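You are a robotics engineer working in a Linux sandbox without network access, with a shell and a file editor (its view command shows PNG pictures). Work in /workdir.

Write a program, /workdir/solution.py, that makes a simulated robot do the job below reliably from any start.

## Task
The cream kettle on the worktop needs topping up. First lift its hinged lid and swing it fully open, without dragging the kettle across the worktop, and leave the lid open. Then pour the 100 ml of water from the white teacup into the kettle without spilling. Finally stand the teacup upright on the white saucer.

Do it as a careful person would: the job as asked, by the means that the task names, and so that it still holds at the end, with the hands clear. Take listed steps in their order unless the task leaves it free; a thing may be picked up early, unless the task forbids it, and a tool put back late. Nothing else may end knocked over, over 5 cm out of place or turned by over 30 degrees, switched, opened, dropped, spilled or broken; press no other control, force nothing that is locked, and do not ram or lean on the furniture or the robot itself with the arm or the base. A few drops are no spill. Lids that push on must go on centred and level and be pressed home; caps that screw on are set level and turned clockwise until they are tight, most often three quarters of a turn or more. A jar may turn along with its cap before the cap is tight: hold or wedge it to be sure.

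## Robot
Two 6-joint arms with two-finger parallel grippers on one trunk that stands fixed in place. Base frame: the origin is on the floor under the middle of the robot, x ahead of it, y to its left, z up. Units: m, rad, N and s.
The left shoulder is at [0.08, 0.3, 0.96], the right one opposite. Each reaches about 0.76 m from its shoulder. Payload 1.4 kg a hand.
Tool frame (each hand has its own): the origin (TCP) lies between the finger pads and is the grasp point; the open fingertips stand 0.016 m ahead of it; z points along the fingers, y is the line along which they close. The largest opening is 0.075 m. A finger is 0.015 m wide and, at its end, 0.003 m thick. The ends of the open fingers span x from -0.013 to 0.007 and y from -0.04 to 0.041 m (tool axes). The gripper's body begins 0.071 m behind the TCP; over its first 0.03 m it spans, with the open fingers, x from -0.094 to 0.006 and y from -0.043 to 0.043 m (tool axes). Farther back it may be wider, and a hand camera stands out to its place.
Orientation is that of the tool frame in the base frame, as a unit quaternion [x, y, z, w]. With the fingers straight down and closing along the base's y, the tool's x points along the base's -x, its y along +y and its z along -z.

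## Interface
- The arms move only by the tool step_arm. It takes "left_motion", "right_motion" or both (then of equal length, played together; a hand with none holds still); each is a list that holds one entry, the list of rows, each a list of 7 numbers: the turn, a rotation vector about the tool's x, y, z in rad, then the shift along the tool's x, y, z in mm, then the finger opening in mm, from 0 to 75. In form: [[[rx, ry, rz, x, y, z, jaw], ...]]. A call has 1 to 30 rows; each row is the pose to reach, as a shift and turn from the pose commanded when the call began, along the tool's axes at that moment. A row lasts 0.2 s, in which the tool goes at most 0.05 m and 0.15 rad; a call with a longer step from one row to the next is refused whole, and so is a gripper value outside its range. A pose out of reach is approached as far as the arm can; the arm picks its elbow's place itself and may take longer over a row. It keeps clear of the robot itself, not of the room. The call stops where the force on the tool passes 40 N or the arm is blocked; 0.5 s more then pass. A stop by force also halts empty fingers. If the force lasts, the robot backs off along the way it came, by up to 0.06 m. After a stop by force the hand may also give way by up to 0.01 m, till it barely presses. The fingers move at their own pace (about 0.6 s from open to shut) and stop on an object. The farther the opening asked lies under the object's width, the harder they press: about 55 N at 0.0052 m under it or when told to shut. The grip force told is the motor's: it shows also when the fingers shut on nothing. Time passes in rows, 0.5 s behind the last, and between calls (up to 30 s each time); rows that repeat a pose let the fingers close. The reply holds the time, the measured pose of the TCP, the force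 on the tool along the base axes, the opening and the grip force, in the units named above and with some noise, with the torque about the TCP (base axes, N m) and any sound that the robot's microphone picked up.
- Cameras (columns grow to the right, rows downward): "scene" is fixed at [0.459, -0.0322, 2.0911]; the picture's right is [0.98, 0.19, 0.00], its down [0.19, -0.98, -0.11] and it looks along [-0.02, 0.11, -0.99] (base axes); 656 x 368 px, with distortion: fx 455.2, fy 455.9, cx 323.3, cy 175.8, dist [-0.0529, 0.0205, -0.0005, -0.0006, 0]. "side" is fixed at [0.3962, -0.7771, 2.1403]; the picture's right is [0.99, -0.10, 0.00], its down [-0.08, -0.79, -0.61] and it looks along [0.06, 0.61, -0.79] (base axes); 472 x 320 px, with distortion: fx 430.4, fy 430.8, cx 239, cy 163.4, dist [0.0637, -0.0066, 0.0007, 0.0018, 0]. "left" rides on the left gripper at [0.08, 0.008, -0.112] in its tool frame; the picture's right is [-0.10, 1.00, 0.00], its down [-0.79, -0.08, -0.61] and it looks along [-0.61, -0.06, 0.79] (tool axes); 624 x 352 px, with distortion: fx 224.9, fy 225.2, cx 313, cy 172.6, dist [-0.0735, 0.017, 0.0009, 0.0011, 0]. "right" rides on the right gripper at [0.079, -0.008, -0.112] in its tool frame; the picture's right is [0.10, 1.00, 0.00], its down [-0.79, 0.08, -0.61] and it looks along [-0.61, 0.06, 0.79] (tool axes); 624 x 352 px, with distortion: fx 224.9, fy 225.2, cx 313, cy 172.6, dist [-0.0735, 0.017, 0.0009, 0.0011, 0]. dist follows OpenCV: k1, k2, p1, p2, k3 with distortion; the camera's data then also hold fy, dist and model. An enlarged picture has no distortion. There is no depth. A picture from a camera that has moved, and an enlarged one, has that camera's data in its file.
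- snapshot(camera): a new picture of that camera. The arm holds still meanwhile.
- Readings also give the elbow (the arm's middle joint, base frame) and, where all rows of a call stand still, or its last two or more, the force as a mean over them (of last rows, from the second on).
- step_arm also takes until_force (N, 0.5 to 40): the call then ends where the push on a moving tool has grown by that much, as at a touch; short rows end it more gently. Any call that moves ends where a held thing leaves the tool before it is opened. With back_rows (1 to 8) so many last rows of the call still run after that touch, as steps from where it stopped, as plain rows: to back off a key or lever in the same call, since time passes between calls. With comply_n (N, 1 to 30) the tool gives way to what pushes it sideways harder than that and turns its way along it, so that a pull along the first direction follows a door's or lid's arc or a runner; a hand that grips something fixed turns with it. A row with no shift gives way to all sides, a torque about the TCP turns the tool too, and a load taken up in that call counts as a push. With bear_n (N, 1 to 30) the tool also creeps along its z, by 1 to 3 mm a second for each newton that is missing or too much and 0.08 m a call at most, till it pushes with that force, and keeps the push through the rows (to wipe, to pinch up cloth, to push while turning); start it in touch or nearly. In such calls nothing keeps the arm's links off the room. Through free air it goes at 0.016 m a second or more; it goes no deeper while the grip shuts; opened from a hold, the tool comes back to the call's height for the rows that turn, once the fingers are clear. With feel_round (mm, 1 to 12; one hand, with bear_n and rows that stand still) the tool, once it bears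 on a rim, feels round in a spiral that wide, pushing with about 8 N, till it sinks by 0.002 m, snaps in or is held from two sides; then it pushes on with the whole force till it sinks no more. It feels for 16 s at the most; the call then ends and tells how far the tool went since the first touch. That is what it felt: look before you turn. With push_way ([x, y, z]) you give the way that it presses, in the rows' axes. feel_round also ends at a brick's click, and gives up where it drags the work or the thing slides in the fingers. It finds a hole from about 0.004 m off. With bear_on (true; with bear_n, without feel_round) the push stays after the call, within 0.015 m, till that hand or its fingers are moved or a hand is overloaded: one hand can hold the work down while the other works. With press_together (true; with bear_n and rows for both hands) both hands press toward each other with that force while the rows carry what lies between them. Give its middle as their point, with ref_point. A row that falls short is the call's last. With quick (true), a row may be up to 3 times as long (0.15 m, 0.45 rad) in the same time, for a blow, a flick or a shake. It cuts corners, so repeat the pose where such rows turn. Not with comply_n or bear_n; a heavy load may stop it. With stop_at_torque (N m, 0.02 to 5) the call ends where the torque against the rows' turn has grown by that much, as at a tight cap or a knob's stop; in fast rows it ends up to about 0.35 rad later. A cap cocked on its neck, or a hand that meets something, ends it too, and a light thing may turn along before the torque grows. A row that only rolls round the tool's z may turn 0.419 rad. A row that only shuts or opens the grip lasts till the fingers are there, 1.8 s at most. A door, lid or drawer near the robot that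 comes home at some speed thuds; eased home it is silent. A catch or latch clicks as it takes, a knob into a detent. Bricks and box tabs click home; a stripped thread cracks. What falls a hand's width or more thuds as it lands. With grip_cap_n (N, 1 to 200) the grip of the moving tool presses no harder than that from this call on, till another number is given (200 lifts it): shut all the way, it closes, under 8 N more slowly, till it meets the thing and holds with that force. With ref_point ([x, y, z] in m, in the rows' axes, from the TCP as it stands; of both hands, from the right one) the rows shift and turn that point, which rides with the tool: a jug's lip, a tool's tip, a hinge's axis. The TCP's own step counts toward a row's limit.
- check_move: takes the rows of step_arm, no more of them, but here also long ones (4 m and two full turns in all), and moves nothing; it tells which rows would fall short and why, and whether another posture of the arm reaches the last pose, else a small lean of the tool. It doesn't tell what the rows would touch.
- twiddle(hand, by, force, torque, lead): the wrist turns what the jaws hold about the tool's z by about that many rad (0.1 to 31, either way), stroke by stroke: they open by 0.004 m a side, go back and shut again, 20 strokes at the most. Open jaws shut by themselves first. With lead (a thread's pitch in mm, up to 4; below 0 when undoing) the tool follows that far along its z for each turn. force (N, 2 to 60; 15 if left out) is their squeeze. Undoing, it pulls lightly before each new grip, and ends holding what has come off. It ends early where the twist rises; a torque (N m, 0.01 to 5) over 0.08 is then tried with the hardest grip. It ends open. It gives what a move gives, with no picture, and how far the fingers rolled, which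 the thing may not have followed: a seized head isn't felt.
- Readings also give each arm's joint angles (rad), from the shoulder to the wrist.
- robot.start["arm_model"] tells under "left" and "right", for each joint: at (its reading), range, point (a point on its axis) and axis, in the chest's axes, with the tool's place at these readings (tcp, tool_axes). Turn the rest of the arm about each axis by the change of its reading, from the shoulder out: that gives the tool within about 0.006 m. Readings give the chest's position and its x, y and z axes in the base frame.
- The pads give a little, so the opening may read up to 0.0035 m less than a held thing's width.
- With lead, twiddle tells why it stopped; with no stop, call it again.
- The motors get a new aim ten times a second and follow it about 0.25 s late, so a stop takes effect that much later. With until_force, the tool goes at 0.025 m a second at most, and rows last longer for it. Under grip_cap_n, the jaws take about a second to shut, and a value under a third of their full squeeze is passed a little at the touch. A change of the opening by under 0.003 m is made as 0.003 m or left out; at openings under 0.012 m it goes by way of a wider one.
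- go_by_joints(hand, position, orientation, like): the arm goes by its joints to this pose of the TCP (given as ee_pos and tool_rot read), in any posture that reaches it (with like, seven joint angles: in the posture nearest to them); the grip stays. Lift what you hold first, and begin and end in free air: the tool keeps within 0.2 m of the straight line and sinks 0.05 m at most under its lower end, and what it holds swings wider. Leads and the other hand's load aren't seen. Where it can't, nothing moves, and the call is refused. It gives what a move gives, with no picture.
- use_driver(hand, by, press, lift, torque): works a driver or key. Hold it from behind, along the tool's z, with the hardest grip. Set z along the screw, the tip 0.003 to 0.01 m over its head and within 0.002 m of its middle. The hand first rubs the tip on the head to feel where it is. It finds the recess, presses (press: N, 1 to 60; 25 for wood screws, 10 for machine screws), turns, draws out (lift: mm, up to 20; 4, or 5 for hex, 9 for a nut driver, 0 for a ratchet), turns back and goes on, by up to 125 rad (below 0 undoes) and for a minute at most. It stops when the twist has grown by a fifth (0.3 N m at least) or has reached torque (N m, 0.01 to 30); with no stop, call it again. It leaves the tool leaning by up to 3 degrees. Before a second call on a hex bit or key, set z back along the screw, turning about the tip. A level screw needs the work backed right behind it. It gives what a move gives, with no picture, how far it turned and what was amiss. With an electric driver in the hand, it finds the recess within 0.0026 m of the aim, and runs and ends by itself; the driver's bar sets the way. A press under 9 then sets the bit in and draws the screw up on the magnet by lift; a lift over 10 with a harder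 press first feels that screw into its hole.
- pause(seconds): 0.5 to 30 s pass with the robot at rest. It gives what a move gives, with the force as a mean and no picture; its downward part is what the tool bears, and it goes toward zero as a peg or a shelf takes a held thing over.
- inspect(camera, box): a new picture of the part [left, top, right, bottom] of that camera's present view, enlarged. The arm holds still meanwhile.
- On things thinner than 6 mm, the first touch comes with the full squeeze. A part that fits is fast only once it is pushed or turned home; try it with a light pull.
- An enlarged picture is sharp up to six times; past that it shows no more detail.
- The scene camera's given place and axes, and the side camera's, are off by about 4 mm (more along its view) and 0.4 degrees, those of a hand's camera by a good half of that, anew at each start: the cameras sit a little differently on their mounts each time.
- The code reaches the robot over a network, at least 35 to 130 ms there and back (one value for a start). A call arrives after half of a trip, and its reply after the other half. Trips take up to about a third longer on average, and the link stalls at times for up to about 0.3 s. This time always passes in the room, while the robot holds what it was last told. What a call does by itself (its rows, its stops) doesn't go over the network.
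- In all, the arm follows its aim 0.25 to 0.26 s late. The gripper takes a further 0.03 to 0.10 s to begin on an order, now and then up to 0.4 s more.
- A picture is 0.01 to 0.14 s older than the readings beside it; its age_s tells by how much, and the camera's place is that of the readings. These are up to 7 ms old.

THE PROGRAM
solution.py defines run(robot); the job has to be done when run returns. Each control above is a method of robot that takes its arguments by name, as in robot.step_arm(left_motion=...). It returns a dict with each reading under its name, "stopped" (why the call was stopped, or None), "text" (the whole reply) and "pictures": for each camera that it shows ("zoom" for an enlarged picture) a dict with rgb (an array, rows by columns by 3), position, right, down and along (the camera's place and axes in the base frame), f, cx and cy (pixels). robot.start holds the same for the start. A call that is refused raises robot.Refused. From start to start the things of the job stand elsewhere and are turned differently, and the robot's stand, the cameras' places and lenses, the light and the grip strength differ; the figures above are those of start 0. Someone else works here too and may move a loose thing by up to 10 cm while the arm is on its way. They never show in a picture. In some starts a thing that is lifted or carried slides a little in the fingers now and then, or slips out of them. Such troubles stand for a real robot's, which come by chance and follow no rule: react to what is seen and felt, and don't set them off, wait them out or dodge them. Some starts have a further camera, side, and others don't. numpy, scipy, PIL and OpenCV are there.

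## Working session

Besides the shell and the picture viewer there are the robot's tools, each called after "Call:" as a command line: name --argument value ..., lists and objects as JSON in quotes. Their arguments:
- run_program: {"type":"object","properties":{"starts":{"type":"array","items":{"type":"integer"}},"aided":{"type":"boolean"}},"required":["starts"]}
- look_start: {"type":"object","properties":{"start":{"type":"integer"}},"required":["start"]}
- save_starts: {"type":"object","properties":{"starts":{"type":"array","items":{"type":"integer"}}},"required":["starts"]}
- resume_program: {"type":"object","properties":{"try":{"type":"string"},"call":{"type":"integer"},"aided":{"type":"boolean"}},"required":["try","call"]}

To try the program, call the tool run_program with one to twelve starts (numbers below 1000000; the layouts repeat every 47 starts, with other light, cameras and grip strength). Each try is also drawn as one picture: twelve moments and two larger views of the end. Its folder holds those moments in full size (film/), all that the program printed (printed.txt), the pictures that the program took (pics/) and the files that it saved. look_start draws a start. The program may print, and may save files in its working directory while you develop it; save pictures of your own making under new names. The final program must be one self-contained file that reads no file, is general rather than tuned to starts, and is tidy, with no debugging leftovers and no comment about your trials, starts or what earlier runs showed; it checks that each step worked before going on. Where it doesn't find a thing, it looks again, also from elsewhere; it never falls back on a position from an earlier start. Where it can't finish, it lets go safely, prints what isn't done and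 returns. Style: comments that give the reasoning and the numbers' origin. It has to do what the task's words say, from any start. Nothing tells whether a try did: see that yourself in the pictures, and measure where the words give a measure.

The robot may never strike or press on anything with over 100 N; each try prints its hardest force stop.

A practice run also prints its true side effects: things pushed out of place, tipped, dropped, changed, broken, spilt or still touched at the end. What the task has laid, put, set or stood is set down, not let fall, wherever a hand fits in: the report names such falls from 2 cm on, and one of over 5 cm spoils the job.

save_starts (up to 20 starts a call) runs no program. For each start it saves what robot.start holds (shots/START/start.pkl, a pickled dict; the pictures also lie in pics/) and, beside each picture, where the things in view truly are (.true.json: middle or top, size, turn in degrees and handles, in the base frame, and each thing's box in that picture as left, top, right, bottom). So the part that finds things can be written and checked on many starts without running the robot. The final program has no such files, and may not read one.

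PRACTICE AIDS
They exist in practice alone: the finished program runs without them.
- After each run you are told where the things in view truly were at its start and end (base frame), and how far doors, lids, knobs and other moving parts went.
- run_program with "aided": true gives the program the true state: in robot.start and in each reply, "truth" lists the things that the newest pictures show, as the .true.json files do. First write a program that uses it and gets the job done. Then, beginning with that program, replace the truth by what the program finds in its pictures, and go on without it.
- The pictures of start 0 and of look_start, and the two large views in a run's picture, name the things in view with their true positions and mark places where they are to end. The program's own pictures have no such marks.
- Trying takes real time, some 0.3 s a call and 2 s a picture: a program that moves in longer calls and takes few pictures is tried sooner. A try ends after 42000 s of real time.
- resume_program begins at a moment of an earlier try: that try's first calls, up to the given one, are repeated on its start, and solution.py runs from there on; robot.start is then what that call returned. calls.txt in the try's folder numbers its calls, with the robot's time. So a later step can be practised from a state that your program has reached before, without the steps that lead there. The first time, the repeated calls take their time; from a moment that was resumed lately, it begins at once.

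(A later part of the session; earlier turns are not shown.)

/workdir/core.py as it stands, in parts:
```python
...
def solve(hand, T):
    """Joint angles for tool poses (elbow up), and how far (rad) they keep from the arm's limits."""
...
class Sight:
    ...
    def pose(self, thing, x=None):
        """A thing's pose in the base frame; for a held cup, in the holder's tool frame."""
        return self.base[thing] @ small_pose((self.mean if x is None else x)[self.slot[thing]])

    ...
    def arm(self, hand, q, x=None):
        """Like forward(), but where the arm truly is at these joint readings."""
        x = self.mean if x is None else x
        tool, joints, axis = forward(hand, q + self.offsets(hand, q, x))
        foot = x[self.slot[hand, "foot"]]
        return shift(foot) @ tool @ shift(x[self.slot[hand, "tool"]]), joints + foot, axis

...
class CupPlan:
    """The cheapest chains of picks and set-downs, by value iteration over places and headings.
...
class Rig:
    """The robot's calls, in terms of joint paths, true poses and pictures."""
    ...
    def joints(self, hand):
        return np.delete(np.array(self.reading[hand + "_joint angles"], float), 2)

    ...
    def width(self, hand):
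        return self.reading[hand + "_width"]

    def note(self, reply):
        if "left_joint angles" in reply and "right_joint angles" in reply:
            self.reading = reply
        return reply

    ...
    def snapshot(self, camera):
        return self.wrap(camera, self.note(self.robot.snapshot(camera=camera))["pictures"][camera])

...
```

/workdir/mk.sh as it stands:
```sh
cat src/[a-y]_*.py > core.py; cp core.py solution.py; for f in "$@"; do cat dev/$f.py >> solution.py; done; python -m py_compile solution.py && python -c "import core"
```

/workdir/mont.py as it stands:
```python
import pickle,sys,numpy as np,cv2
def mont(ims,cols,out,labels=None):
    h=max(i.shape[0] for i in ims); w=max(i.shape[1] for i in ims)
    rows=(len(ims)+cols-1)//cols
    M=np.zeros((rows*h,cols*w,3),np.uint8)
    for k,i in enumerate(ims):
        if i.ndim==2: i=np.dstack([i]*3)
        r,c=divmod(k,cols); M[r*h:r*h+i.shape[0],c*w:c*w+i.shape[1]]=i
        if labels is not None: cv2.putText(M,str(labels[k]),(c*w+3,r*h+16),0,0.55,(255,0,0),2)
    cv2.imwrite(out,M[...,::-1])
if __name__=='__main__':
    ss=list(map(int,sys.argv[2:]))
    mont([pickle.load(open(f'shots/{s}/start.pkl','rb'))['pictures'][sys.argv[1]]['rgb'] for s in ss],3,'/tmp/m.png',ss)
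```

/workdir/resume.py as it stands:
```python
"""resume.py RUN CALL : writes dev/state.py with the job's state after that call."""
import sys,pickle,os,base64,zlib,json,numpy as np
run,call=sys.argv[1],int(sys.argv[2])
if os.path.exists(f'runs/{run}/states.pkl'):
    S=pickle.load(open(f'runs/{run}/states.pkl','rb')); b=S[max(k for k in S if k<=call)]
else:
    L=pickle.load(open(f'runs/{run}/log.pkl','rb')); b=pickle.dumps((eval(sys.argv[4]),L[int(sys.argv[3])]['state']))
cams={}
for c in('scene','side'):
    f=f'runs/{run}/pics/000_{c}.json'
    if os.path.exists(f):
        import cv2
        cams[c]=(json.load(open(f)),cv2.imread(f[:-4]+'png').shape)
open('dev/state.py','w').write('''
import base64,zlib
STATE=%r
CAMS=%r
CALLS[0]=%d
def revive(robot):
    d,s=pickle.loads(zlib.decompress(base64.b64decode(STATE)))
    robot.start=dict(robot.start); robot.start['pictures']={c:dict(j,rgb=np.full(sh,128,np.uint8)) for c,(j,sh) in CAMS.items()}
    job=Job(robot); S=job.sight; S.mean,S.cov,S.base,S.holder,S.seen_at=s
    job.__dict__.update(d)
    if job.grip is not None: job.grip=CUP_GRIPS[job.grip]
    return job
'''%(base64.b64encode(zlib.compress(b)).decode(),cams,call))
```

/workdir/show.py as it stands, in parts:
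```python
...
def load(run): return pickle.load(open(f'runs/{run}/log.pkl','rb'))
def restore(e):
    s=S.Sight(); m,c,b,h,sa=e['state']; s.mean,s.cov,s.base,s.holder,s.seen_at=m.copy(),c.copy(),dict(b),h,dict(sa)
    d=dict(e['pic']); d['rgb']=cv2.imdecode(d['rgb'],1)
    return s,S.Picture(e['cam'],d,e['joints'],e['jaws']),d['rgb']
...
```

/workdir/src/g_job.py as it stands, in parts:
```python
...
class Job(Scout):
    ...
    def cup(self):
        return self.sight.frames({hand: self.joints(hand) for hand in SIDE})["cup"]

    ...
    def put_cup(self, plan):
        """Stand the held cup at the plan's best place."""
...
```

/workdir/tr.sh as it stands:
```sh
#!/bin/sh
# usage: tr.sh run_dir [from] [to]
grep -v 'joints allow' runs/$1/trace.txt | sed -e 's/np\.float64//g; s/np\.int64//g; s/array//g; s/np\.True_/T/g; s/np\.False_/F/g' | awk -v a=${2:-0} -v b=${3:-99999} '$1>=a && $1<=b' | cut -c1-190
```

Call:
run_program --starts '[34,6,18,8,29,1]' --aided true

```text
start 34: the program ran to its end; ended at 438 s after 274 calls; force stops 0; side effects: none; picture: runs/050_start34/film.png
truly, at the start (base frame, m): kettle lid middle [0.684, 0.054, 1.109], turned to -0.0 degrees (shut 0.0, open 82.0); teacup middle [0.631, 0.331, 0.941], turned -172.0 degrees; kettle middle [0.709, 0.066, 1.008], turned 27.0 degrees; saucer middle [0.452, -0.326, 0.92], turned -35.0 degrees; dishwasher power button middle [0.4, 0.22, 0.771], slid to -0.0 (shut 0.0, open 0.002); dishwasher program dial middle [0.391, 0.16, 0.777], turned to 0.0 degrees (shut 0.0, open 240.0); dishwasher start button middle [0.4, -0.12, 0.771], slid to -0.0 (shut 0.0, open 0.002); top right waiters' station drawer middle [0.626, -0.422, 0.788], slid to 0.0 (shut 0.0, open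 0.475); kettle base middle [0.728, -0.271, 0.921], turned -90.0 degrees; second right waiters' station drawer middle [0.626, -0.422, 0.642], slid to 0.0 (shut 0.0, open 0.475)
truly, at the end (base frame, m): kettle lid middle [0.725, 0.078, 1.166], turned to 81.9 degrees (shut 0.0, open 82.0); teacup middle [0.443, -0.323, 0.947], turned 144.0 degrees; kettle middle [0.707, 0.066, 1.008], turned 29.0 degrees; saucer middle [0.452, -0.326, 0.92], turned -35.0 degrees; coffee machine pod lever middle [0.685, -0.65, 1.145], turned to -0.0 degrees (shut 0.0, open 95.0)
truly, parts that move: kettle lid turns from 0 (shut) to 82 (open) degrees: -0 at the start, -0 to 81.9 on the way, 81.9 at the end; dishwasher power button slides from 0 (shut) to 2 (open) mm: -0 at the start, -0 to -0 on the way, -0 at the end; dishwasher program dial turns from 0 (shut) to 240 (open) degrees: 0 at the start, 0 to 0 on the way, 0 at the end; dishwasher start button slides from 0 (shut) to 2 (open) mm: -0 at the start, -0 to -0 on the way, -0 at the end; top right waiters' station drawer slides from 0 (shut) to 475 (open) mm: 0 at the start, 0 to 0 on the way, 0 at the end; second right waiters' station drawer slides from 0 (shut) to 475 (open) mm: 0 at the start, 0 to 0 on the way, 0 at the end; washing-up liquid's pump slides from 0 (shut) to 15 (open) mm: -0 at the start, -0 to -0 on the way, -0 at the end; kettle switch turns from 0 (shut) to 14 (open) degrees: -0 at the start, -0 to -0 on the way, 0 at the end
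Done: the lid is open, the water is in the kettle and the cup stands on the saucer.

start 6: the program ran to its end; ended at 437 s after 263 calls; force stops 0; side effects: none; picture: runs/050_start6/film.png
truly, at the start (base frame, m): kettle lid middle [0.719, -0.042, 1.109], turned to -0.0 degrees (shut 0.0, open 82.0); teacup middle [0.572, 0.178, 0.941], turned 72.0 degrees; kettle middle [0.693, -0.032, 1.008], turned 159.0 degrees; saucer middle [0.457, -0.17, 0.92], turned -2.0 degrees; dishwasher program dial middle [0.391, 0.16, 0.777], turned to 0.0 degrees (shut 0.0, open 240.0); dishwasher start button middle [0.4, -0.12, 0.771], slid to -0.0 (shut 0.0, open 0.002); top right waiters' station drawer middle [0.626, -0.422, 0.788], slid to 0.0 (shut 0.0, open 0.475); second right waiters' station drawer middle [0.626, -0.422, 0.642], slid to 0.0 (shut 0.0, open 0.475); kettle base middle [0.728, -0.271, 0.921], turned -90.0 degrees
truly, at the end (base frame, m): kettle lid middle [0.67, -0.025, 1.166], turned to 82.0 degrees (shut 0.0, open 82.0); teacup middle [0.446, -0.17, 0.947], turned 172.0 degrees; kettle middle [0.69, -0.031, 1.008], turned 161.0 degrees; saucer middle [0.457, -0.17, 0.92], turned -2.0 degrees
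truly, parts that move: kettle lid turns from 0 (shut) to 82 (open) degrees: -0 at the start, -0 to 82 on the way, 82 at the end; dishwasher program dial turns from 0 (shut) to 240 (open) degrees: 0 at the start, 0 to 0 on the way, 0 at the end; dishwasher start button slides from 0 (shut) to 2 (open) mm: -0 at the start, -0 to -0 on the way, -0 at the end; top right waiters' station drawer slides from 0 (shut) to 475 (open) mm: 0 at the start, 0 to 0 on the way, 0 at the end; second right waiters' station drawer slides from 0 (shut) to 475 (open) mm: 0 at the start, 0 to 0 on the way, 0 at the end; coffee machine pod lever turns from 0 (shut) to 95 (open) degrees: -0 at the start, -0 to -0 on the way, -0 at the end; kettle switch turns from 0 (shut) to 14 (open) degrees: -0 at the start, -0 to -0 on the way, 0 at the end; washing-up liquid's pump slides from 0 (shut) to 15 (open) mm: -0 at the start, -0 to -0 on the way, -0 at the end
Setback: the right hand didn't get to the cup
Done: the lid is open, the water is in the kettle and the cup stands on the saucer.

start 18: the program ran to its end; ended at 719 s after 499 calls; force stops 0; side effects: teacup tipped; picture: runs/050_start18/film.png
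truly, at the start (base frame, m): kettle lid middle [0.654, 0.07, 1.109], turned to -0.0 degrees (shut 0.0, open 82.0); teacup middle [0.508, 0.451, 0.941], turned 157.0 degrees; kettle middle [0.629, 0.083, 1.008], turned 153.0 degrees; saucer middle [0.489, -0.242, 0.92], turned -145.0 degrees; dishwasher power button middle [0.4, 0.27, 0.771], slid to -0.0 (shut 0.0, open 0.002); dishwasher program dial middle [0.391, 0.21, 0.777], turned to 0.0 degrees (shut 0.0, open 240.0); dishwasher start button middle [0.4, -0.07, 0.771], slid to -0.0 (shut 0.0, open 0.002); top right waiters' station drawer middle [0.626, -0.372, 0.788], slid to 0.0 (shut 0.0, open 0.475); kettle switch middle [0.651, 0.18, 0.932], turned to -0.0 degrees (shut 0.0, open 14.0); second right waiters' station drawer middle [0.626, -0.372, 0.642], slid to 0.0 (shut 0.0, open 0.475); kettle base middle [0.728, -0.226, 0.921], turned -90.0 degrees
truly, at the end (base frame, m): kettle lid middle [0.594, 0.101, 1.166], turned to 82.0 degrees (shut 0.0, open 82.0); teacup middle [0.217, 0.366, 0.029], turned 0.0 degrees; kettle middle [0.613, 0.09, 1.008], turned 146.0 degrees; saucer middle [0.489, -0.242, 0.92], turned -145.0 degrees; coffee machine pod lever middle [0.685, -0.6, 1.145], turned to -0.0 degrees (shut 0.0, open 95.0)
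truly, parts that move: kettle lid turns from 0 (shut) to 82 (open) degrees: -0 at the start, -0 to 82 on the way, 82 at the end; dishwasher power button slides from 0 (shut) to 2 (open) mm: -0 at the start, -0 to -0 on the way, -0 at the end; dishwasher program dial turns from 0 (shut) to 240 (open) degrees: 0 at the start, 0 to 0 on the way, 0 at the end; dishwasher start button slides from 0 (shut) to 2 (open) mm: -0 at the start, -0 to -0 on the way, -0 at the end; top right waiters' station drawer slides from 0 (shut) to 475 (open) mm: 0 at the start, 0 to 0 on the way, 0 at the end; kettle switch turns from 0 (shut) to 14 (open) degrees: -0 at the start, -0 to -0 on the way, 0 at the end; second right waiters' station drawer slides from 0 (shut) to 475 (open) mm: 0 at the start, 0 to 0 on the way, 0 at the end; coffee machine pod lever turns from 0 (shut) to 95 (open) degrees: -0 at the start, -0 to -0 on the way, -0 at the end
Setback: the lid didn't stay open
Setback: the cup isn't seen in the fingers
Setback: the cup isn't seen in the fingers
Setback: the arm stopped (stopped in row 7 (left hand): the held thing left the tool; the commanded pose is now the measured one)
Setback: the cup wasn't found
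Setback: no arm can take the cup where it stands
Setback: the cup wasn't found
Not done: standing the cup on the saucer, leaving the lid open

start 8: the program ran to its end; ended at 383 s after 248 calls; force stops 0; side effects: none; picture: runs/050_start8/film.png
truly, at the start (base frame, m): kettle lid middle [0.645, -0.107, 1.109], turned to -0.0 degrees (shut 0.0, open 82.0); teacup middle [0.465, 0.251, 0.941], turned 29.0 degrees; kettle middle [0.652, -0.135, 1.008], turned -76.0 degrees; saucer middle [0.426, -0.386, 0.92], turned 72.0 degrees; dishwasher start button middle [0.35, -0.27, 0.771], slid to -0.0 (shut 0.0, open 0.002); dishwasher power button middle [0.35, 0.07, 0.771], slid to -0.0 (shut 0.0, open 0.002); dishwasher program dial middle [0.341, 0.01, 0.777], turned to 0.0 degrees (shut 0.0, open 240.0); top right waiters' station drawer middle [0.576, -0.572, 0.788], slid to 0.0 (shut 0.0, open 0.475); kettle switch middle [0.563, -0.181, 0.932], turned to -0.0 degrees (shut 0.0, open 14.0)
truly, at the end (base frame, m): kettle lid middle [0.668, -0.147, 1.166], turned to 82.0 degrees (shut 0.0, open 82.0); teacup middle [0.41, -0.391, 0.947], turned -163.0 degrees; kettle middle [0.66, -0.127, 1.008], turned -69.0 degrees; saucer middle [0.426, -0.386, 0.92], turned 72.0 degrees
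truly, parts that move: kettle lid turns from 0 (shut) to 82 (open) degrees: -0 at the start, -0 to 82 on the way, 82 at the end; dishwasher start button slides from 0 (shut) to 2 (open) mm: -0 at the start, -0 to -0 on the way, -0 at the end; dishwasher power button slides from 0 (shut) to 2 (open) mm: -0 at the start, -0 to -0 on the way, -0 at the end; dishwasher program dial turns from 0 (shut) to 240 (open) degrees: 0 at the start, 0 to 0 on the way, 0 at the end; top right waiters' station drawer slides from 0 (shut) to 475 (open) mm: 0 at the start, 0 to 0 on the way, 0 at the end; kettle switch turns from 0 (shut) to 14 (open) degrees: -0 at the start, -0 to -0 on the way, 0 at the end; washing-up liquid's pump slides from 0 (shut) to 15 (open) mm: -0 at the start, -0 to -0 on the way, -0 at the end; tap spout turns from 0 (shut) to 60 (open) degrees: 0 at the start, 0 to 0 on the way, 0 at the end
Done: the lid is open, the water is in the kettle and the cup stands on the saucer.

start 29: the program ran to its end; ended at 330 s after 210 calls; force stops 0; side effects: none; picture: runs/050_start29/film.png
truly, at the start (base frame, m): kettle lid middle [0.668, 0.072, 1.109], turned to -0.0 degrees (shut 0.0, open 82.0); teacup middle [0.598, 0.368, 0.941], turned -145.0 degrees; kettle middle [0.695, 0.079, 1.008], turned 15.0 degrees; saucer middle [0.496, -0.138, 0.92], turned -116.0 degrees; dishwasher power button middle [0.4, 0.27, 0.771], slid to -0.0 (shut 0.0, open 0.002); dishwasher program dial middle [0.391, 0.21, 0.777], turned to 0.0 degrees (shut 0.0, open 240.0); dishwasher start button middle [0.4, -0.07, 0.771], slid to -0.0 (shut 0.0, open 0.002); top right waiters' station drawer middle [0.626, -0.372, 0.788], slid to 0.0 (shut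 0.0, open 0.475); second right waiters' station drawer middle [0.626, -0.372, 0.642], slid to 0.0 (shut 0.0, open 0.475)
truly, at the end (base frame, m): kettle lid middle [0.715, 0.086, 1.166], turned to 81.9 degrees (shut 0.0, open 82.0); teacup middle [0.489, -0.136, 0.947], turned 155.0 degrees; kettle middle [0.695, 0.079, 1.008], turned 17.0 degrees; saucer middle [0.496, -0.138, 0.92], turned -116.0 degrees; coffee machine pod lever middle [0.685, -0.6, 1.145], turned to -0.0 degrees (shut 0.0, open 95.0)
truly, parts that move: kettle lid turns from 0 (shut) to 82 (open) degrees: -0 at the start, -0 to 81.9 on the way, 81.9 at the end; dishwasher power button slides from 0 (shut) to 2 (open) mm: -0 at the start, -0 to -0 on the way, -0 at the end; dishwasher program dial turns from 0 (shut) to 240 (open) degrees: 0 at the start, 0 to 0 on the way, 0 at the end; dishwasher start button slides from 0 (shut) to 2 (open) mm: -0 at the start, -0 to -0 on the way, -0 at the end; top right waiters' station drawer slides from 0 (shut) to 475 (open) mm: 0 at the start, 0 to 0 on the way, 0 at the end; second right waiters' station drawer slides from 0 (shut) to 475 (open) mm: 0 at the start, 0 to 0 on the way, 0 at the end; coffee machine pod lever turns from 0 (shut) to 95 (open) degrees: -0 at the start, -0 to -0 on the way, -0 at the end; kettle switch turns from 0 (shut) to 14 (open) degrees: -0 at the start, -0 to -0 on the way, 0 at the end
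Done: the lid is open, the water is in the kettle and the cup stands on the saucer.

start 1: the program ran to its end; ended at 327 s after 206 calls; force stops 0; side effects: none; picture: runs/050_start1/film.png
truly, at the start (base frame, m): kettle lid middle [0.592, 0.009, 1.109], turned to -0.0 degrees (shut 0.0, open 82.0); teacup middle [0.538, 0.337, 0.941], turned -119.0 degrees; kettle middle [0.62, 0.014, 1.008], turned 11.0 degrees; saucer middle [0.465, -0.252, 0.92], turned 152.0 degrees; dishwasher power button middle [0.4, 0.27, 0.771], slid to -0.0 (shut 0.0, open 0.002); dishwasher program dial middle [0.391, 0.21, 0.777], turned to 0.0 degrees (shut 0.0, open 240.0); dishwasher start button middle [0.4, -0.07, 0.771], slid to -0.0 (shut 0.0, open 0.002); top right waiters' station drawer middle [0.626, -0.372, 0.788], slid to 0.0 (shut 0.0, open 0.475); kettle base middle [0.681, -0.252, 0.921], turned -90.0 degrees; second right waiters' station drawer middle [0.626, -0.372, 0.642], slid to 0.0 (shut 0.0, open 0.475); kettle switch middle [0.662, -0.076, 0.932], turned to -0.0 degrees (shut 0.0, open 14.0)
truly, at the end (base frame, m): kettle lid middle [0.639, 0.022, 1.166], turned to 82.0 degrees (shut 0.0, open 82.0); teacup middle [0.454, -0.25, 0.947], turned 151.0 degrees; kettle middle [0.618, 0.016, 1.008], turned 14.0 degrees; saucer middle [0.465, -0.252, 0.92], turned 152.0 degrees; milk jug middle [0.551, -0.82, 0.96], turned -120.0 degrees; coffee machine pod lever middle [0.685, -0.6, 1.145], turned to -0.0 degrees (shut 0.0, open 95.0)
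truly, parts that move: kettle lid turns from 0 (shut) to 82 (open) degrees: -0 at the start, -0 to 82 on the way, 82 at the end; dishwasher power button slides from 0 (shut) to 2 (open) mm: -0 at the start, -0 to -0 on the way, -0 at the end; dishwasher program dial turns from 0 (shut) to 240 (open) degrees: 0 at the start, 0 to 0 on the way, 0 at the end; dishwasher start button slides from 0 (shut) to 2 (open) mm: -0 at the start, -0 to -0 on the way, -0 at the end; top right waiters' station drawer slides from 0 (shut) to 475 (open) mm: 0 at the start, 0 to 0 on the way, 0 at the end; second right waiters' station drawer slides from 0 (shut) to 475 (open) mm: 0 at the start, 0 to 0 on the way, 0 at the end; kettle switch turns from 0 (shut) to 14 (open) degrees: -0 at the start, -0 to -0 on the way, 0 at the end; coffee machine pod lever turns from 0 (shut) to 95 (open) degrees: -0 at the start, -0 to -0 on the way, -0 at the end
Done: the lid is open, the water is in the kettle and the cup stands on the saucer.
```

```bash
cd /workdir && ./tr.sh 050_start18 | grep -v ' fit ' | grep -vE 'lean|marks| find |= \[ ?0\.[0-9]+ +-?0\.[0-9]+ +0\.9' | cut -c1-150 | sed -n 1,140p
```

```text
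  0  survey
 24  open_lid
 24   lid_is_open
 28    = False
 28   unlatch
 28    plan ('right', ([255.,  93.,   0.]), 'handle', ([-0.966,  0.   , -0.259]))
 28    hold_kettle left
 28     reach left kettle
 42      = [-0.   0.7  1.3]
 44     = (([0.088, 0.   , 0.178]), 0.0236)
 44    reach right kettle
 58     = [-0.5 -0.2  1.3]
 60    knob w23 a1.1 [-13   4 220] [ 88  -3 176] roll -1 TRUE lid 0.0 piv [0.602, 0.096, 1.109] tilt 0 yaw 153.0
 60    work_catch right
 62     knob w22 a7.2 [-13   3 229] [ 88  -5 176] roll -6 TRUE lid 4.9 piv [0.603, 0.097, 1.109] tilt 0 yaw 154.0
 63    clear_hands
 72   plan ('left', ([202.515,  80.006,  -0.6  ]), '82', [])
 72   reach left kettle
 86    = [-0.  -0.6  1. ]
 88   knob w23 a3.0 [ -9   1 224] [115 733 201] roll -1 TRUE lid 2.8 piv [0.603, 0.097, 1.109] tilt 0 yaw 153.0
 88   swing left
 90    = 10.9
 91   knob w23 a11.3 [ -5   0 234] [110 734 201] roll -4 TRUE lid 10.8 piv [0.603, 0.098, 1.109] tilt 0 yaw 153.0
 91   swing left
 97    = 82.0
 98   knob w23 a82.2 [ 74   0 275] [110 734 200] roll -23 TRUE lid 68.8 piv [0.585, 0.104, 1.109] tilt 0 yaw 147.0
 98   clear_hands
102   lid_is_open
109    = False
109   RAISED Setback("the lid didn't stay open")
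109  clear_hands
109  open_lid
109   lid_is_open
113    = False
113   plan ('right', ([262.519,  87.006,  -0.   ]), '82', [])
113   reach right kettle
128    = [-0.5  0.2  1.2]
130   knob w23 a2.4 [-11   4 221] [ 581 -188  200] roll -2 TRUE lid 2.6 piv [0.586, 0.104, 1.109] tilt 0 yaw 147.0
130   swing right
132    = 17.6
133   knob w23 a16.5 [ -5   4 238] [ 581 -188  200] roll -16 TRUE lid 17.1 piv [0.587, 0.105, 1.109] tilt 0 yaw 147.0
133   swing right
137    = 81.9
138   knob w23 a82.6 [ 69   2 273] [ 586 -174  200] roll -78 TRUE lid 81.8 piv [0.588, 0.106, 1.109] tilt 0 yaw 146.0
138   clear_hands
142   lid_is_open
146    = True
146  pour
152   take_cup
152    reach left cup
167     = [-0.5  0.2 -0.5]
175    = (((4.955757451404391), 'left', 0, (0), F), 0.011, ([-0.004, -0.   ,  0.002,  0.005,  0.077, -0.002]))
175   put_cup
183    lower_and_release left
195   take_cup
195    reach right cup
209     = [ 0.1 -0.9  0. ]
217    = (((2.9557574514043914), 'right', 2, (0), T), 0.011, ([ 0.007, -0.   , -0.008,  0.009, -0.143, -0.005]))
217   tip_cup
236  serve
238   put_cup
250    RAISED Setback("the cup isn't seen in the fingers")
250   RAISED Setback("the cup isn't seen in the fingers")
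250  clear_hands
250  serve
252   put_cup
259    RAISED Setback("the cup isn't seen in the fingers")
259   RAISED Setback("the cup isn't seen in the fingers")
259  clear_hands
259  serve
261   put_cup
273    lower_and_release right
288   take_cup
288    reach left cup
302     = [-0.8  0.5 -0.6]
309    = (((2.0), 'left', 1, (0), F), 0.011, ([-0.   , -0.   ,  0.   , -0.008, -0.003, -0.026]))
309   put_cup
310       ! ['stopped in row 7 (left hand): the held thing left the tool; the commanded pose is now the measured one']
310    RAISED Setback('the arm stopped (stopped in row 7 (left hand): the held thing left the tool; the commanded pose is now the measured one)')
310   RAISED Setback('the arm stopped (stopped in row 7 (left hand): the held thing left the tool; the commanded pose is now the measured one)')
310  clear_hands
311      ! ['heard: thud, thud']
313  serve
353       ! ['left hand out of reach, approached as far as the arm can: row 13 (row 13: joint 4 at its end (1 is at the shoulder); short by 0.008 m an
371       ! ['right hand out of reach, approached as far as the arm can: row 13 (row 13: joint 4 at its end (1 is at the shoulder); short by 0.01 m an
379    RAISED Setback("the cup wasn't found")
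379   RAISED Setback("the cup wasn't found")
379  clear_hands
379  serve
419       ! ['left hand out of reach, approached as far as the arm can: row 14 (row 14: joint 4 at its end (1 is at the shoulder); short by 0.017 m an
434   take_cup
434    RAISED Setback('no arm can take the cup where it stands')
434   RAISED Setback('no arm can take the cup where it stands')
434  clear_hands
434  serve
473       ! ['left hand out of reach, approached as far as the arm can: row 14 (row 14: joint 4 at its end (1 is at the shoulder); short by 0.017 m an
491       ! ['right hand out of reach, approached as far as the arm can: row 13 (row 13: joint 4 at its end (1 is at the shoulder); short by 0.01 m an
499    RAISED Setback("the cup wasn't found")
499   RAISED Setback("the cup wasn't found")
499  clear_hands
499  give_up
499   clear_hands
```

```bash
cd /workdir && ./tr.sh 050_start18 89 97 | grep ' fit ' | cut -c1-150;  ./tr.sh 050_start18 209 311 | grep -E ' fit .*cup|lean|put_cup|RAISED' | sed -E 's/LID [^ ]+ \[[^]]*\]//' | cut -c1-130; sed -n '308,313p' runs/050_start18/calls.txt | cut -c1-200
```

```text
 90    fit 35 left kettle 0.73/523 lid 0.85/122 z1.2 LID 10.9/10.8 [0.603, 0.098, 1.109]
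 93    fit 36 left kettle 0.24/687 lid 0.42/382 z3.4 LID 64.3/62.4 [0.594, 0.101, 1.109]
 95    fit 37 left kettle 0.15/528 lid 0.15/374 z1.0 LID 76.9/67.4 [0.587, 0.104, 1.109]
 97    fit 38 left kettle 0.13/493 lid 0.11/362 z1.1 LID 79.7/68.8 [0.585, 0.104, 1.109]
211    lean right [0.  0.  1.8] [1.8 0.3 4.4]
214    fit 90 right cup 0.55/380 handle 0.55/116 z3.1 CUP err [-2.  6.  1.] tilt 2/9
214    fit 90 right cup 0.63/360 handle 0.60/100 z1.0 CUP err [-3.  5.  3.] tilt 9/9
214    fit 90 right cup 0.61/360 handle 0.58/96 z0.4 CUP err [-4.  4.  3.] tilt 9/9
217    fit 91 right cup 0.64/360 handle 0.87/92 z0.5 CUP err [-5.  5.  6.] tilt 0/5
217    fit 91 right cup 0.66/356 handle 0.78/92 z1.0 CUP err [-7.  3.  7.] tilt 4/5
217    fit 91 right cup 0.62/368 handle 0.58/104 z1.0 CUP err [-5.  5.  6.] tilt 6/5
219    fit 92 right cup 0.41/368 handle 0.75/96 z1.4 CUP err [0. 2. 9.] tilt 4/11
219    fit 92 right cup 0.77/396 handle 0.76/100 z2.1 CUP err [-2. -1.  3.] tilt 9/11
219    fit 92 right cup 0.74/400 handle 0.69/104 z1.2 CUP err [-2. -1.  3.] tilt 10/11
219    fit 92 right kettle 0.66/484 cup 0.75/408 lid 0.64/375 handle 0.74/108 z1.5  CUP err [-2. -1.  0.] tilt 10/11
221    fit 93 right cup 0.75/396 handle 0.76/100 z1.0 CUP err [-2. -2. -2.] tilt 7/8
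221    fit 93 right cup 0.75/400 handle 0.69/104 z0.8 CUP err [-3. -3. -2.] tilt 7/8
221    fit 93 right cup 0.75/396 handle 0.64/100 z0.4 CUP err [-4. -3. -2.] tilt 7/8
221    fit 93 right kettle 0.71/180 cup 0.76/400 lid 0.71/180 handle 0.80/100 z1.1  CUP err [-3. -1. -4.] tilt 7/8
223    fit 94 right cup 0.72/408 handle 0.67/108 z1.6 CUP err [-5.  1. -2.] tilt 18/17
223    fit 94 right cup 0.69/404 handle 0.65/104 z1.3 CUP err [-5.  1. -2.] tilt 18/17
223    fit 94 right cup 0.75/400 handle 0.76/100 z1.3 CUP err [-5.  1. -2.] tilt 17/17
225    fit 94 right kettle 0.70/512 cup 0.72/404 lid 0.77/328 handle 0.65/104 z1.5  CUP err [-3. -0. -2.] tilt 17/17
229    fit 97 right cup 0.73/412 handle 0.71/112 z0.3 CUP err [-3. -1. -2.] tilt 16/16
229    fit 97 right cup 0.73/400 handle 0.64/100 z0.7 CUP err [-3. -2. -2.] tilt 16/16
229    fit 97 right cup 0.72/408 handle 0.67/108 z0.1 CUP err [-3. -1. -2.] tilt 16/16
231    fit 97 right kettle 0.77/548 cup 0.73/408 lid 0.82/304 handle 0.70/108 z0.6  CUP err [-3. -1. -3.] tilt 16/16
233    fit 100 right cup 0.55/372 handle 0.52/92 z1.5 CUP err [-1. -0.  1.] tilt 93/93
233    fit 100 right cup 0.63/368 handle 0.52/92 z1.4 CUP err [-1.  0.  1.] tilt 93/93
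233    fit 100 right cup 0.57/376 handle 0.64/88 z1.2 CUP err [-1. -3.  1.] tilt 93/93
238   put_cup
240    fit 103 right cup 0.57/404 handle 0.74/108 z1.3 CUP err [-3.  1.  2.] tilt 4/7
240    fit 103 right cup 0.72/408 handle 0.85/104 z1.4 CUP err [-3.  1.  0.] tilt 6/7
240    fit 103 right cup 0.73/404 handle 0.84/100 z1.2 CUP err [-3.  1.  0.] tilt 6/7
242    fit 104 right cup 0.73/420 handle 0.79/112 z0.7 CUP err [-6.  3.  1.] tilt 2/3
242    fit 104 right cup 0.72/420 handle 0.82/112 z0.6 CUP err [-6.  2.  1.] tilt 2/3
242    fit 104 right cup 0.72/412 handle 0.77/104 z0.6 CUP err [-6.  3.  1.] tilt 2/3
244    fit 105 right cup 0.69/404 handle 0.69/104 z1.0 CUP err [-4.  2. -0.] tilt 1/1
244    fit 105 right cup 0.70/400 handle 0.72/100 z0.4 CUP err [-4.  2. -0.] tilt 1/1
244    fit 105 right cup 0.63/400 handle 0.76/100 z0.3 CUP err [-3.  2.  1.] tilt 2/1
250    fit 106 right cup 0.26/416 handle 0.22/108 z1.6 CUP err [-3.  5.  3.] tilt 1/4
250    fit 106 right cup 0.20/392 handle 0.33/96 z0.9 CUP err [-3.  4.  7.] tilt 4/4
250    fit 106 right cup 0.24/392 handle 0.18/112 z1.7 CUP err [5. 8. 9.] tilt 11/4
250    RAISED Setback("the cup isn't seen in the fingers")
250   RAISED Setback("the cup isn't seen in the fingers")
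252   put_cup
254    fit 109 right cup 0.74/424 handle 0.68/112 z0.3 CUP err [-4.  3.  2.] tilt 4/4
254    fit 109 right cup 0.75/428 handle 0.71/112 z0.3 CUP err [-4.  3.  2.] tilt 4/4
254    fit 109 right cup 0.75/424 handle 0.71/112 z0.2 CUP err [-4.  3.  2.] tilt 4/4
259    fit 110 right cup 0.13/424 handle 0.07/108 z1.0 CUP err [-6.  3.  1.] tilt 1/1
259    fit 110 right cup 0.14/496 handle 0.17/140 z1.5 CUP err [  1.   6. -11.] tilt 10/1
259    fit 110 right cup 0.09/180 handle 0.50/16 z2.2 CUP err [-17.  -0.  51.] tilt 46/1
259    RAISED Setback("the cup isn't seen in the fingers")
259   RAISED Setback("the cup isn't seen in the fingers")
261   put_cup
263    fit 113 right cup 0.38/416 handle 0.41/108 z0.5 CUP err [-3.  3.  4.] tilt 4/3
263    fit 113 right cup 0.18/220 handle 0.12/32 z1.9 CUP err [-14.   1.  46.] tilt 46/3
263    fit 113 right cup 0.04/96 handle 0.00/12 z1.8 CUP err [-15.   1.  60.] tilt 57/3
271    fit 114 right cup 0.32/424 handle 0.31/116 z0.5 CUP err [-3.  4.  3.] tilt 0/6
271    fit 114 right cup 0.31/420 handle 0.29/112 z0.5 CUP err [-3.  3.  2.] tilt 1/6
271    fit 114 right cup 0.07/180 handle 0.00/20 z2.3 CUP err [-8.  3. 57.] tilt 52/6
274     lean right [-0.  -0.  -0.6] [ 0.1  0.3 -0.7]
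275     lean right [-0.  -0.  -0.6] [ 0.1  0.3 -0.5]
276     lean right [-0.  -0.  -0.6] [ 0. -0. -0.]
284    fit 117 scene cup 0.10/692 handle 0.11/112 z1.6 CUP err [  3. 109.  -0.] tilt 0/0
285    fit 118 side cup 0.16/712 handle 0.29/224 z3.4 CUP err [16. 98.  0.] tilt 0/0
287    fit 120 scene cup 0.86/684 handle 0.61/112 z0.2 CUP err [-3.  2. -0.] tilt 0/0
288    fit 121 side cup 0.59/716 handle 0.57/224 z0.7 CUP err [-3.  2. -0.] tilt 0/0
290     fit 122 left cup 0.73/176 kettle 0.79/182 z0.7  CUP err [-2.  2. -0.] tilt 0/0
292     fit 123 left cup 0.50/464 kettle 0.75/1050 handle 0.71/168 lid 0.46/163 z1.4  CUP err [-3.  2. -0.] tilt 0/0
294     fit 124 left cup 0.54/320 kettle 0.86/500 handle 0.66/116 z1.0  CUP err [-3.  2. -0.] tilt 0/0
298     fit 125 left cup 0.57/336 kettle 0.80/529 handle 0.61/124 z2.1  CUP err [-3.  3. -0.] tilt 0/0
300     fit 126 left cup 0.55/344 kettle 0.79/581 handle 0.67/132 lid 0.62/32 z0.8  CUP err [-2.  2. -0.] tilt 0/0
304    lean left [0.  0.  1.8] [ 1.6 -1.   1.2]
307    fit 127 left cup 0.56/256 handle 0.33/48 z0.8 CUP err [-4.  3.  2.] tilt 1/1
307    fit 127 left cup 0.46/268 handle 0.13/60 z0.5 CUP err [-5.  1.  2.] tilt 1/1
307    fit 127 left cup 0.60/272 handle 0.33/60 z0.6 CUP err [-5.  2.  3.] tilt 4/1
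309    fit 128 left cup 0.56/264 handle 0.50/48 z0.7 CUP err [-5.  2.  2.] tilt 0/1
309    fit 128 left cup 0.58/264 handle 0.42/48 z0.2 CUP err [-5.  2.  2.] tilt 1/1
309    fit 128 left cup 0.60/260 handle 0.50/48 z0.2 CUP err [-6.  2.  2.] tilt 1/1
309   put_cup
310    RAISED Setback('the arm stopped (stopped in row 7 (left hand): the held thing left the tool; the commanded pose is now the 
310   RAISED Setback('the arm stopped (stopped in row 7 (left hand): the held thing left the tool; the commanded pose is now the m
308 507.2 s step_arm
309 507.4 s snapshot
310 511.2 s step_arm
311 513.2 s step_arm
312 514.8 s step_arm
313 518.6 s step_arm
```

View /workdir/runs/050_start18/film.png

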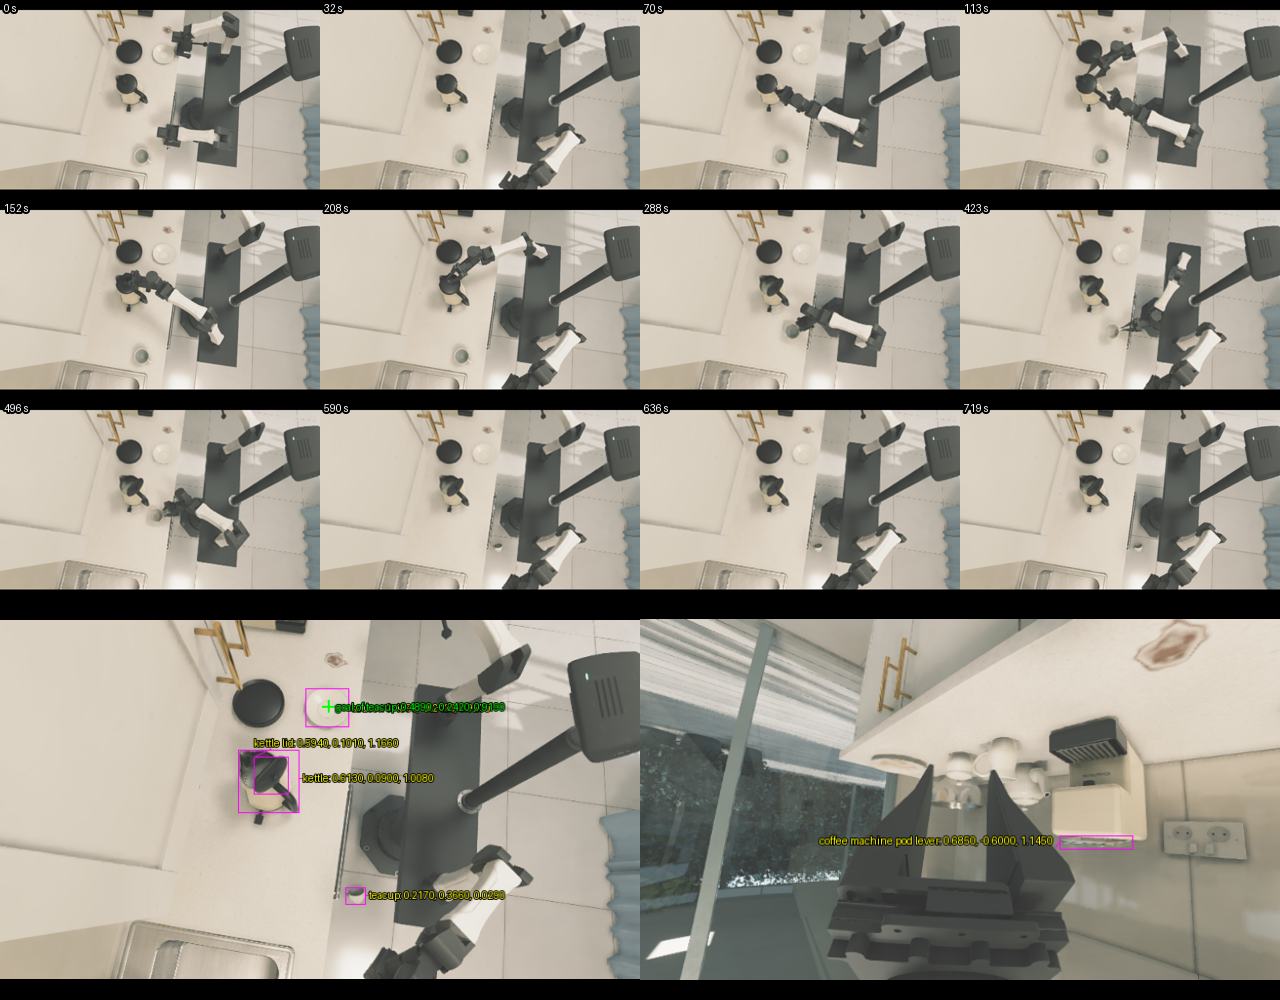

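```bash
cd /workdir && sh mk.sh trace spy && python show.py 050_start18 36 106 110 114 126 128 -nofit -w3; python - <<'EOF'
import show,core as S,numpy as np
L=show.load('050_start18')
for i in range(112,132):
    e=L[i]; T={t['name']:t for t in e['truth'] or []}; c=T.get('teacup')
    s,P,_=show.restore(e)
    print(i,e['cam'],c and (c['centre'],c['yaw'],c['tilt']),{h:np.round(s.arm(h,P.joints[h])[0][:3,3],3).tolist() for h in S.SIDE})
EOF
```

```text
112 side ([0.469, 0.292, 0.958], -158.0, 1) {'left': [0.245, 0.543, 1.116], 'right': [0.418, 0.278, 0.972]}
113 right ([0.467, 0.292, 0.963], -158.0, 3) {'left': [0.245, 0.543, 1.117], 'right': [0.417, 0.277, 0.979]}
114 right ([0.467, 0.292, 0.953], -158.0, 6) {'left': [0.245, 0.543, 1.117], 'right': [0.418, 0.278, 0.972]}
115 scene ([0.461, 0.193, 0.941], -155.0, 0) {'left': [0.245, 0.543, 1.117], 'right': [0.249, -0.543, 1.11]}
116 side ([0.461, 0.193, 0.941], -155.0, 0) {'left': [0.245, 0.543, 1.117], 'right': [0.249, -0.543, 1.11]}
117 scene ([0.461, 0.193, 0.941], -155.0, 0) {'left': [0.245, 0.543, 1.117], 'right': [0.249, -0.543, 1.11]}
118 side ([0.461, 0.193, 0.941], -155.0, 0) {'left': [0.245, 0.543, 1.117], 'right': [0.249, -0.543, 1.11]}
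119 scene ([0.461, 0.193, 0.941], -155.0, 0) {'left': [0.245, 0.543, 1.117], 'right': [0.249, -0.543, 1.11]}
120 scene ([0.461, 0.193, 0.941], -155.0, 0) {'left': [0.245, 0.543, 1.117], 'right': [0.249, -0.543, 1.11]}
121 side ([0.461, 0.193, 0.941], -155.0, 0) {'left': [0.245, 0.543, 1.117], 'right': [0.249, -0.543, 1.11]}
122 left ([0.461, 0.193, 0.941], -155.0, 0) {'left': [0.352, 0.363, 1.06], 'right': [0.248, -0.543, 1.109]}
123 left ([0.461, 0.193, 0.941], -155.0, 0) {'left': [0.388, 0.238, 1.007], 'right': [0.249, -0.543, 1.109]}
124 left ([0.461, 0.193, 0.941], -155.0, 0) {'left': [0.366, 0.157, 0.981], 'right': [0.249, -0.543, 1.109]}
125 left ([0.461, 0.193, 0.941], -155.0, 0) {'left': [0.382, 0.162, 0.976], 'right': [0.248, -0.544, 1.109]}
126 left ([0.461, 0.193, 0.941], -155.0, 0) {'left': [0.4, 0.169, 0.966], 'right': [0.248, -0.544, 1.109]}
127 left ([0.464, 0.192, 0.962], -154.0, 1) {'left': [0.414, 0.174, 0.975], 'right': [0.248, -0.543, 1.11]}
128 left ([0.464, 0.194, 0.981], -153.0, 1) {'left': [0.414, 0.175, 0.995], 'right': [0.248, -0.543, 1.11]}
129 scene ([0.217, 0.366, 0.029], 0.0, 58) {'left': [0.249, 0.542, 1.113], 'right': [0.249, -0.543, 1.11]}
130 side ([0.217, 0.366, 0.029], 0.0, 58) {'left': [0.248, 0.543, 1.113], 'right': [0.249, -0.543, 1.11]}
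131 scene ([0.217, 0.366, 0.029], 0.0, 58) {'left': [0.248, 0.543, 1.113], 'right': [0.249, -0.543, 1.11]}
```

View /tmp/m.png

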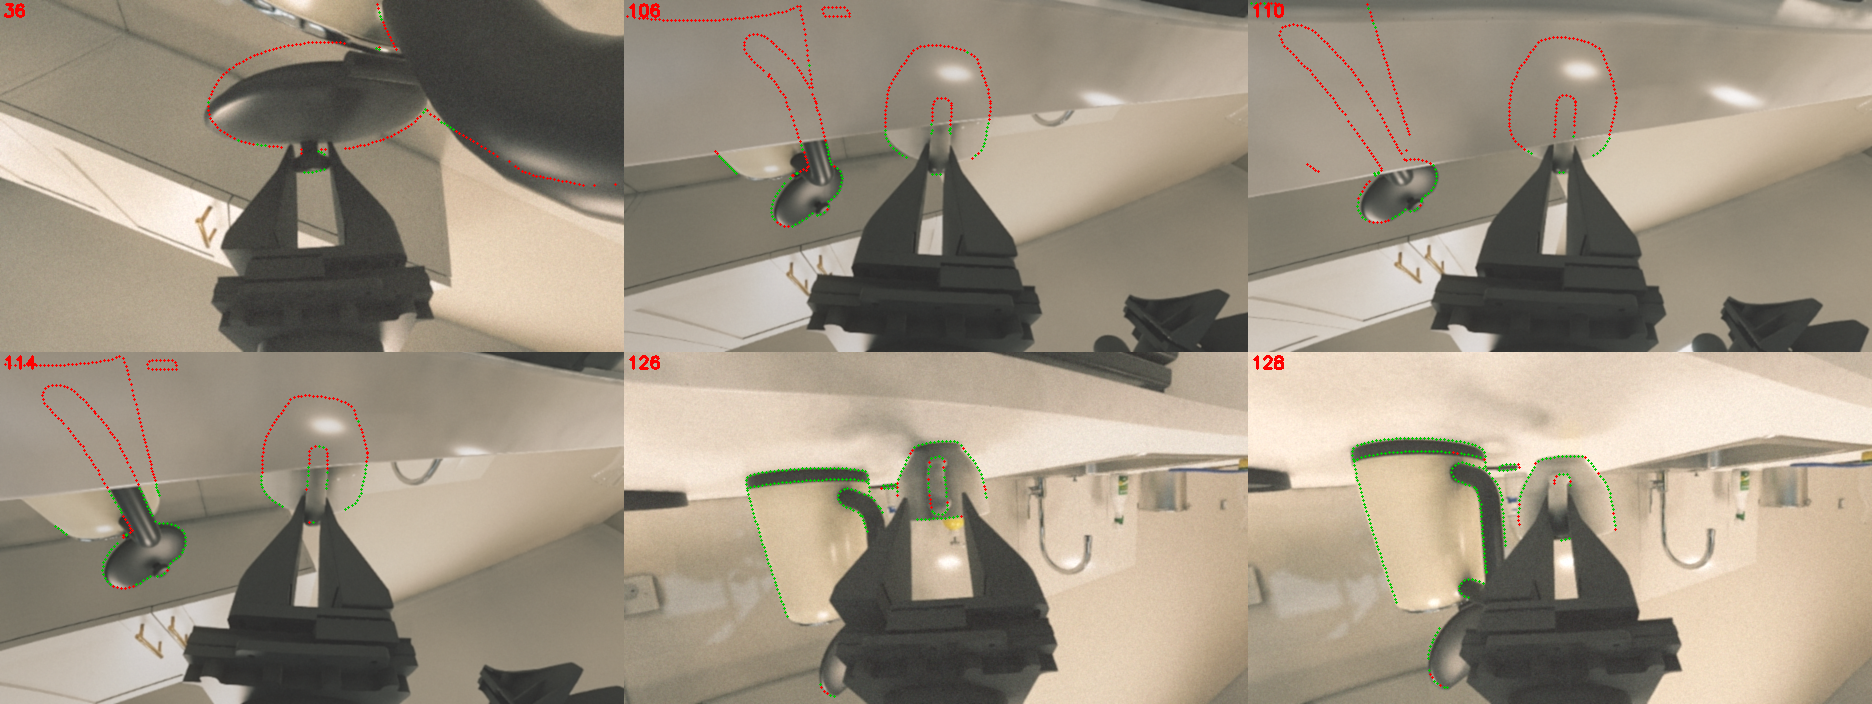

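```bash
cd /workdir && cat > dev/ex.py <<'EOF'

def experiment(robot):
    job=revive(robot); JOB[0]=job
    def cupt():
        r=job.note(robot.snapshot(camera='scene')); c={t['name']:t for t in r['truth']}.get('teacup'); return c and (c['centre'],c['yaw'],c['tilt'])
    print('edge',job.edge,'w',job.width('left'),cupt())
    send=Rig.send
    def s2(self,moves,**o):
        for h,(poses,origin) in moves.items():
            q=solve(h,poses)[0]; C=self.sight.arm(h,q)[0]@self.sight.pose('cup'); print(np.round(C[::2,:3,3],3).tolist())
        try: send(self,moves,**o)
        finally: print(self.reading['text'][:200].replace('\n',' ')); print('w',job.width('left'),np.round(job.cup()[:3,3],3),cupt())
    Rig.send=s2
    job.put_cup(CupPlan(job.sight,job.edge,job.taken_from))
EOF
python resume.py 050_start18 309 && sh mk.sh trace state exlib ex
```

```text
(no output)
```

Call:
resume_program --try "050_start18" --call 309 --aided true

```text
start 18: the program ran to its end; ended at 512 s after 3 calls; force stops 0; side effects: teacup tipped; picture: runs/051_start18/film.png
truly, at the start (base frame, m): kettle lid middle [0.654, 0.07, 1.109], turned to -0.0 degrees (shut 0.0, open 82.0); teacup middle [0.508, 0.451, 0.941], turned 157.0 degrees; kettle middle [0.629, 0.083, 1.008], turned 153.0 degrees; saucer middle [0.489, -0.242, 0.92], turned -145.0 degrees; dishwasher power button middle [0.4, 0.27, 0.771], slid to -0.0 (shut 0.0, open 0.002); dishwasher program dial middle [0.391, 0.21, 0.777], turned to 0.0 degrees (shut 0.0, open 240.0); dishwasher start button middle [0.4, -0.07, 0.771], slid to -0.0 (shut 0.0, open 0.002); top right waiters' station drawer middle [0.626, -0.372, 0.788], slid to 0.0 (shut 0.0, open 0.475); kettle switch middle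 [0.651, 0.18, 0.932], turned to -0.0 degrees (shut 0.0, open 14.0); second right waiters' station drawer middle [0.626, -0.372, 0.642], slid to 0.0 (shut 0.0, open 0.475); kettle base middle [0.728, -0.226, 0.921], turned -90.0 degrees
truly, at the end (base frame, m): kettle lid middle [0.594, 0.101, 1.166], turned to 82.0 degrees (shut 0.0, open 82.0); teacup middle [0.41, 0.066, 0.939], turned -119.0 degrees; kettle middle [0.613, 0.09, 1.008], turned 146.0 degrees; saucer middle [0.489, -0.242, 0.92], turned -145.0 degrees; kettle switch middle [0.646, 0.183, 0.932], turned to 0.0 degrees (shut 0.0, open 14.0); coffee machine pod lever middle [0.685, -0.6, 1.145], turned to -0.0 degrees (shut 0.0, open 95.0)
truly, parts that move: kettle lid turns from 0 (shut) to 82 (open) degrees: -0 at the start, -0 to 82 on the way, 82 at the end; dishwasher power button slides from 0 (shut) to 2 (open) mm: -0 at the start, -0 to -0 on the way, -0 at the end; dishwasher program dial turns from 0 (shut) to 240 (open) degrees: 0 at the start, 0 to 0 on the way, 0 at the end; dishwasher start button slides from 0 (shut) to 2 (open) mm: -0 at the start, -0 to -0 on the way, -0 at the end; top right waiters' station drawer slides from 0 (shut) to 475 (open) mm: 0 at the start, 0 to 0 on the way, 0 at the end; kettle switch turns from 0 (shut) to 14 (open) degrees: -0 at the start, -0 to -0 on the way, 0 at the end; second right waiters' station drawer slides from 0 (shut) to 475 (open) mm: 0 at the start, 0 to 0 on the way, 0 at the end; coffee machine pod lever turns from 0 (shut) to 95 (open) degrees: -0 at the start, -0 to -0 on the way, -0 at the end
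edge 0.37621088556966975 w 0.011 ([0.464, 0.194, 0.981], -153.0, 1)
[[0.467, 0.199, 0.953], [0.449, 0.186, 0.958], [0.436, 0.156, 0.964], [0.445, 0.114, 0.966], [0.454, 0.072, 0.968], [0.462, 0.035, 0.97], [0.466, 0.019, 0.971]]
time: 511.4 left_ee_pos: [0.395, 0.0763, 1.033] left_tool_rot: [-0.162, 0.837, 0.029, 0.522] left_contact_force: [-0.4, -0.4, 0.7] left_ft_torque: [-0.01, 0.02, 0.0] left_width: 0.0 left_finger_force:
w 0.0 [0.455 0.101 0.987] ([0.41, 0.067, 0.939], -118.0, 58)
SETBACK the arm stopped (stopped in row 8 (left hand): the held thing left the tool; the commanded pose is now the measured one)
```

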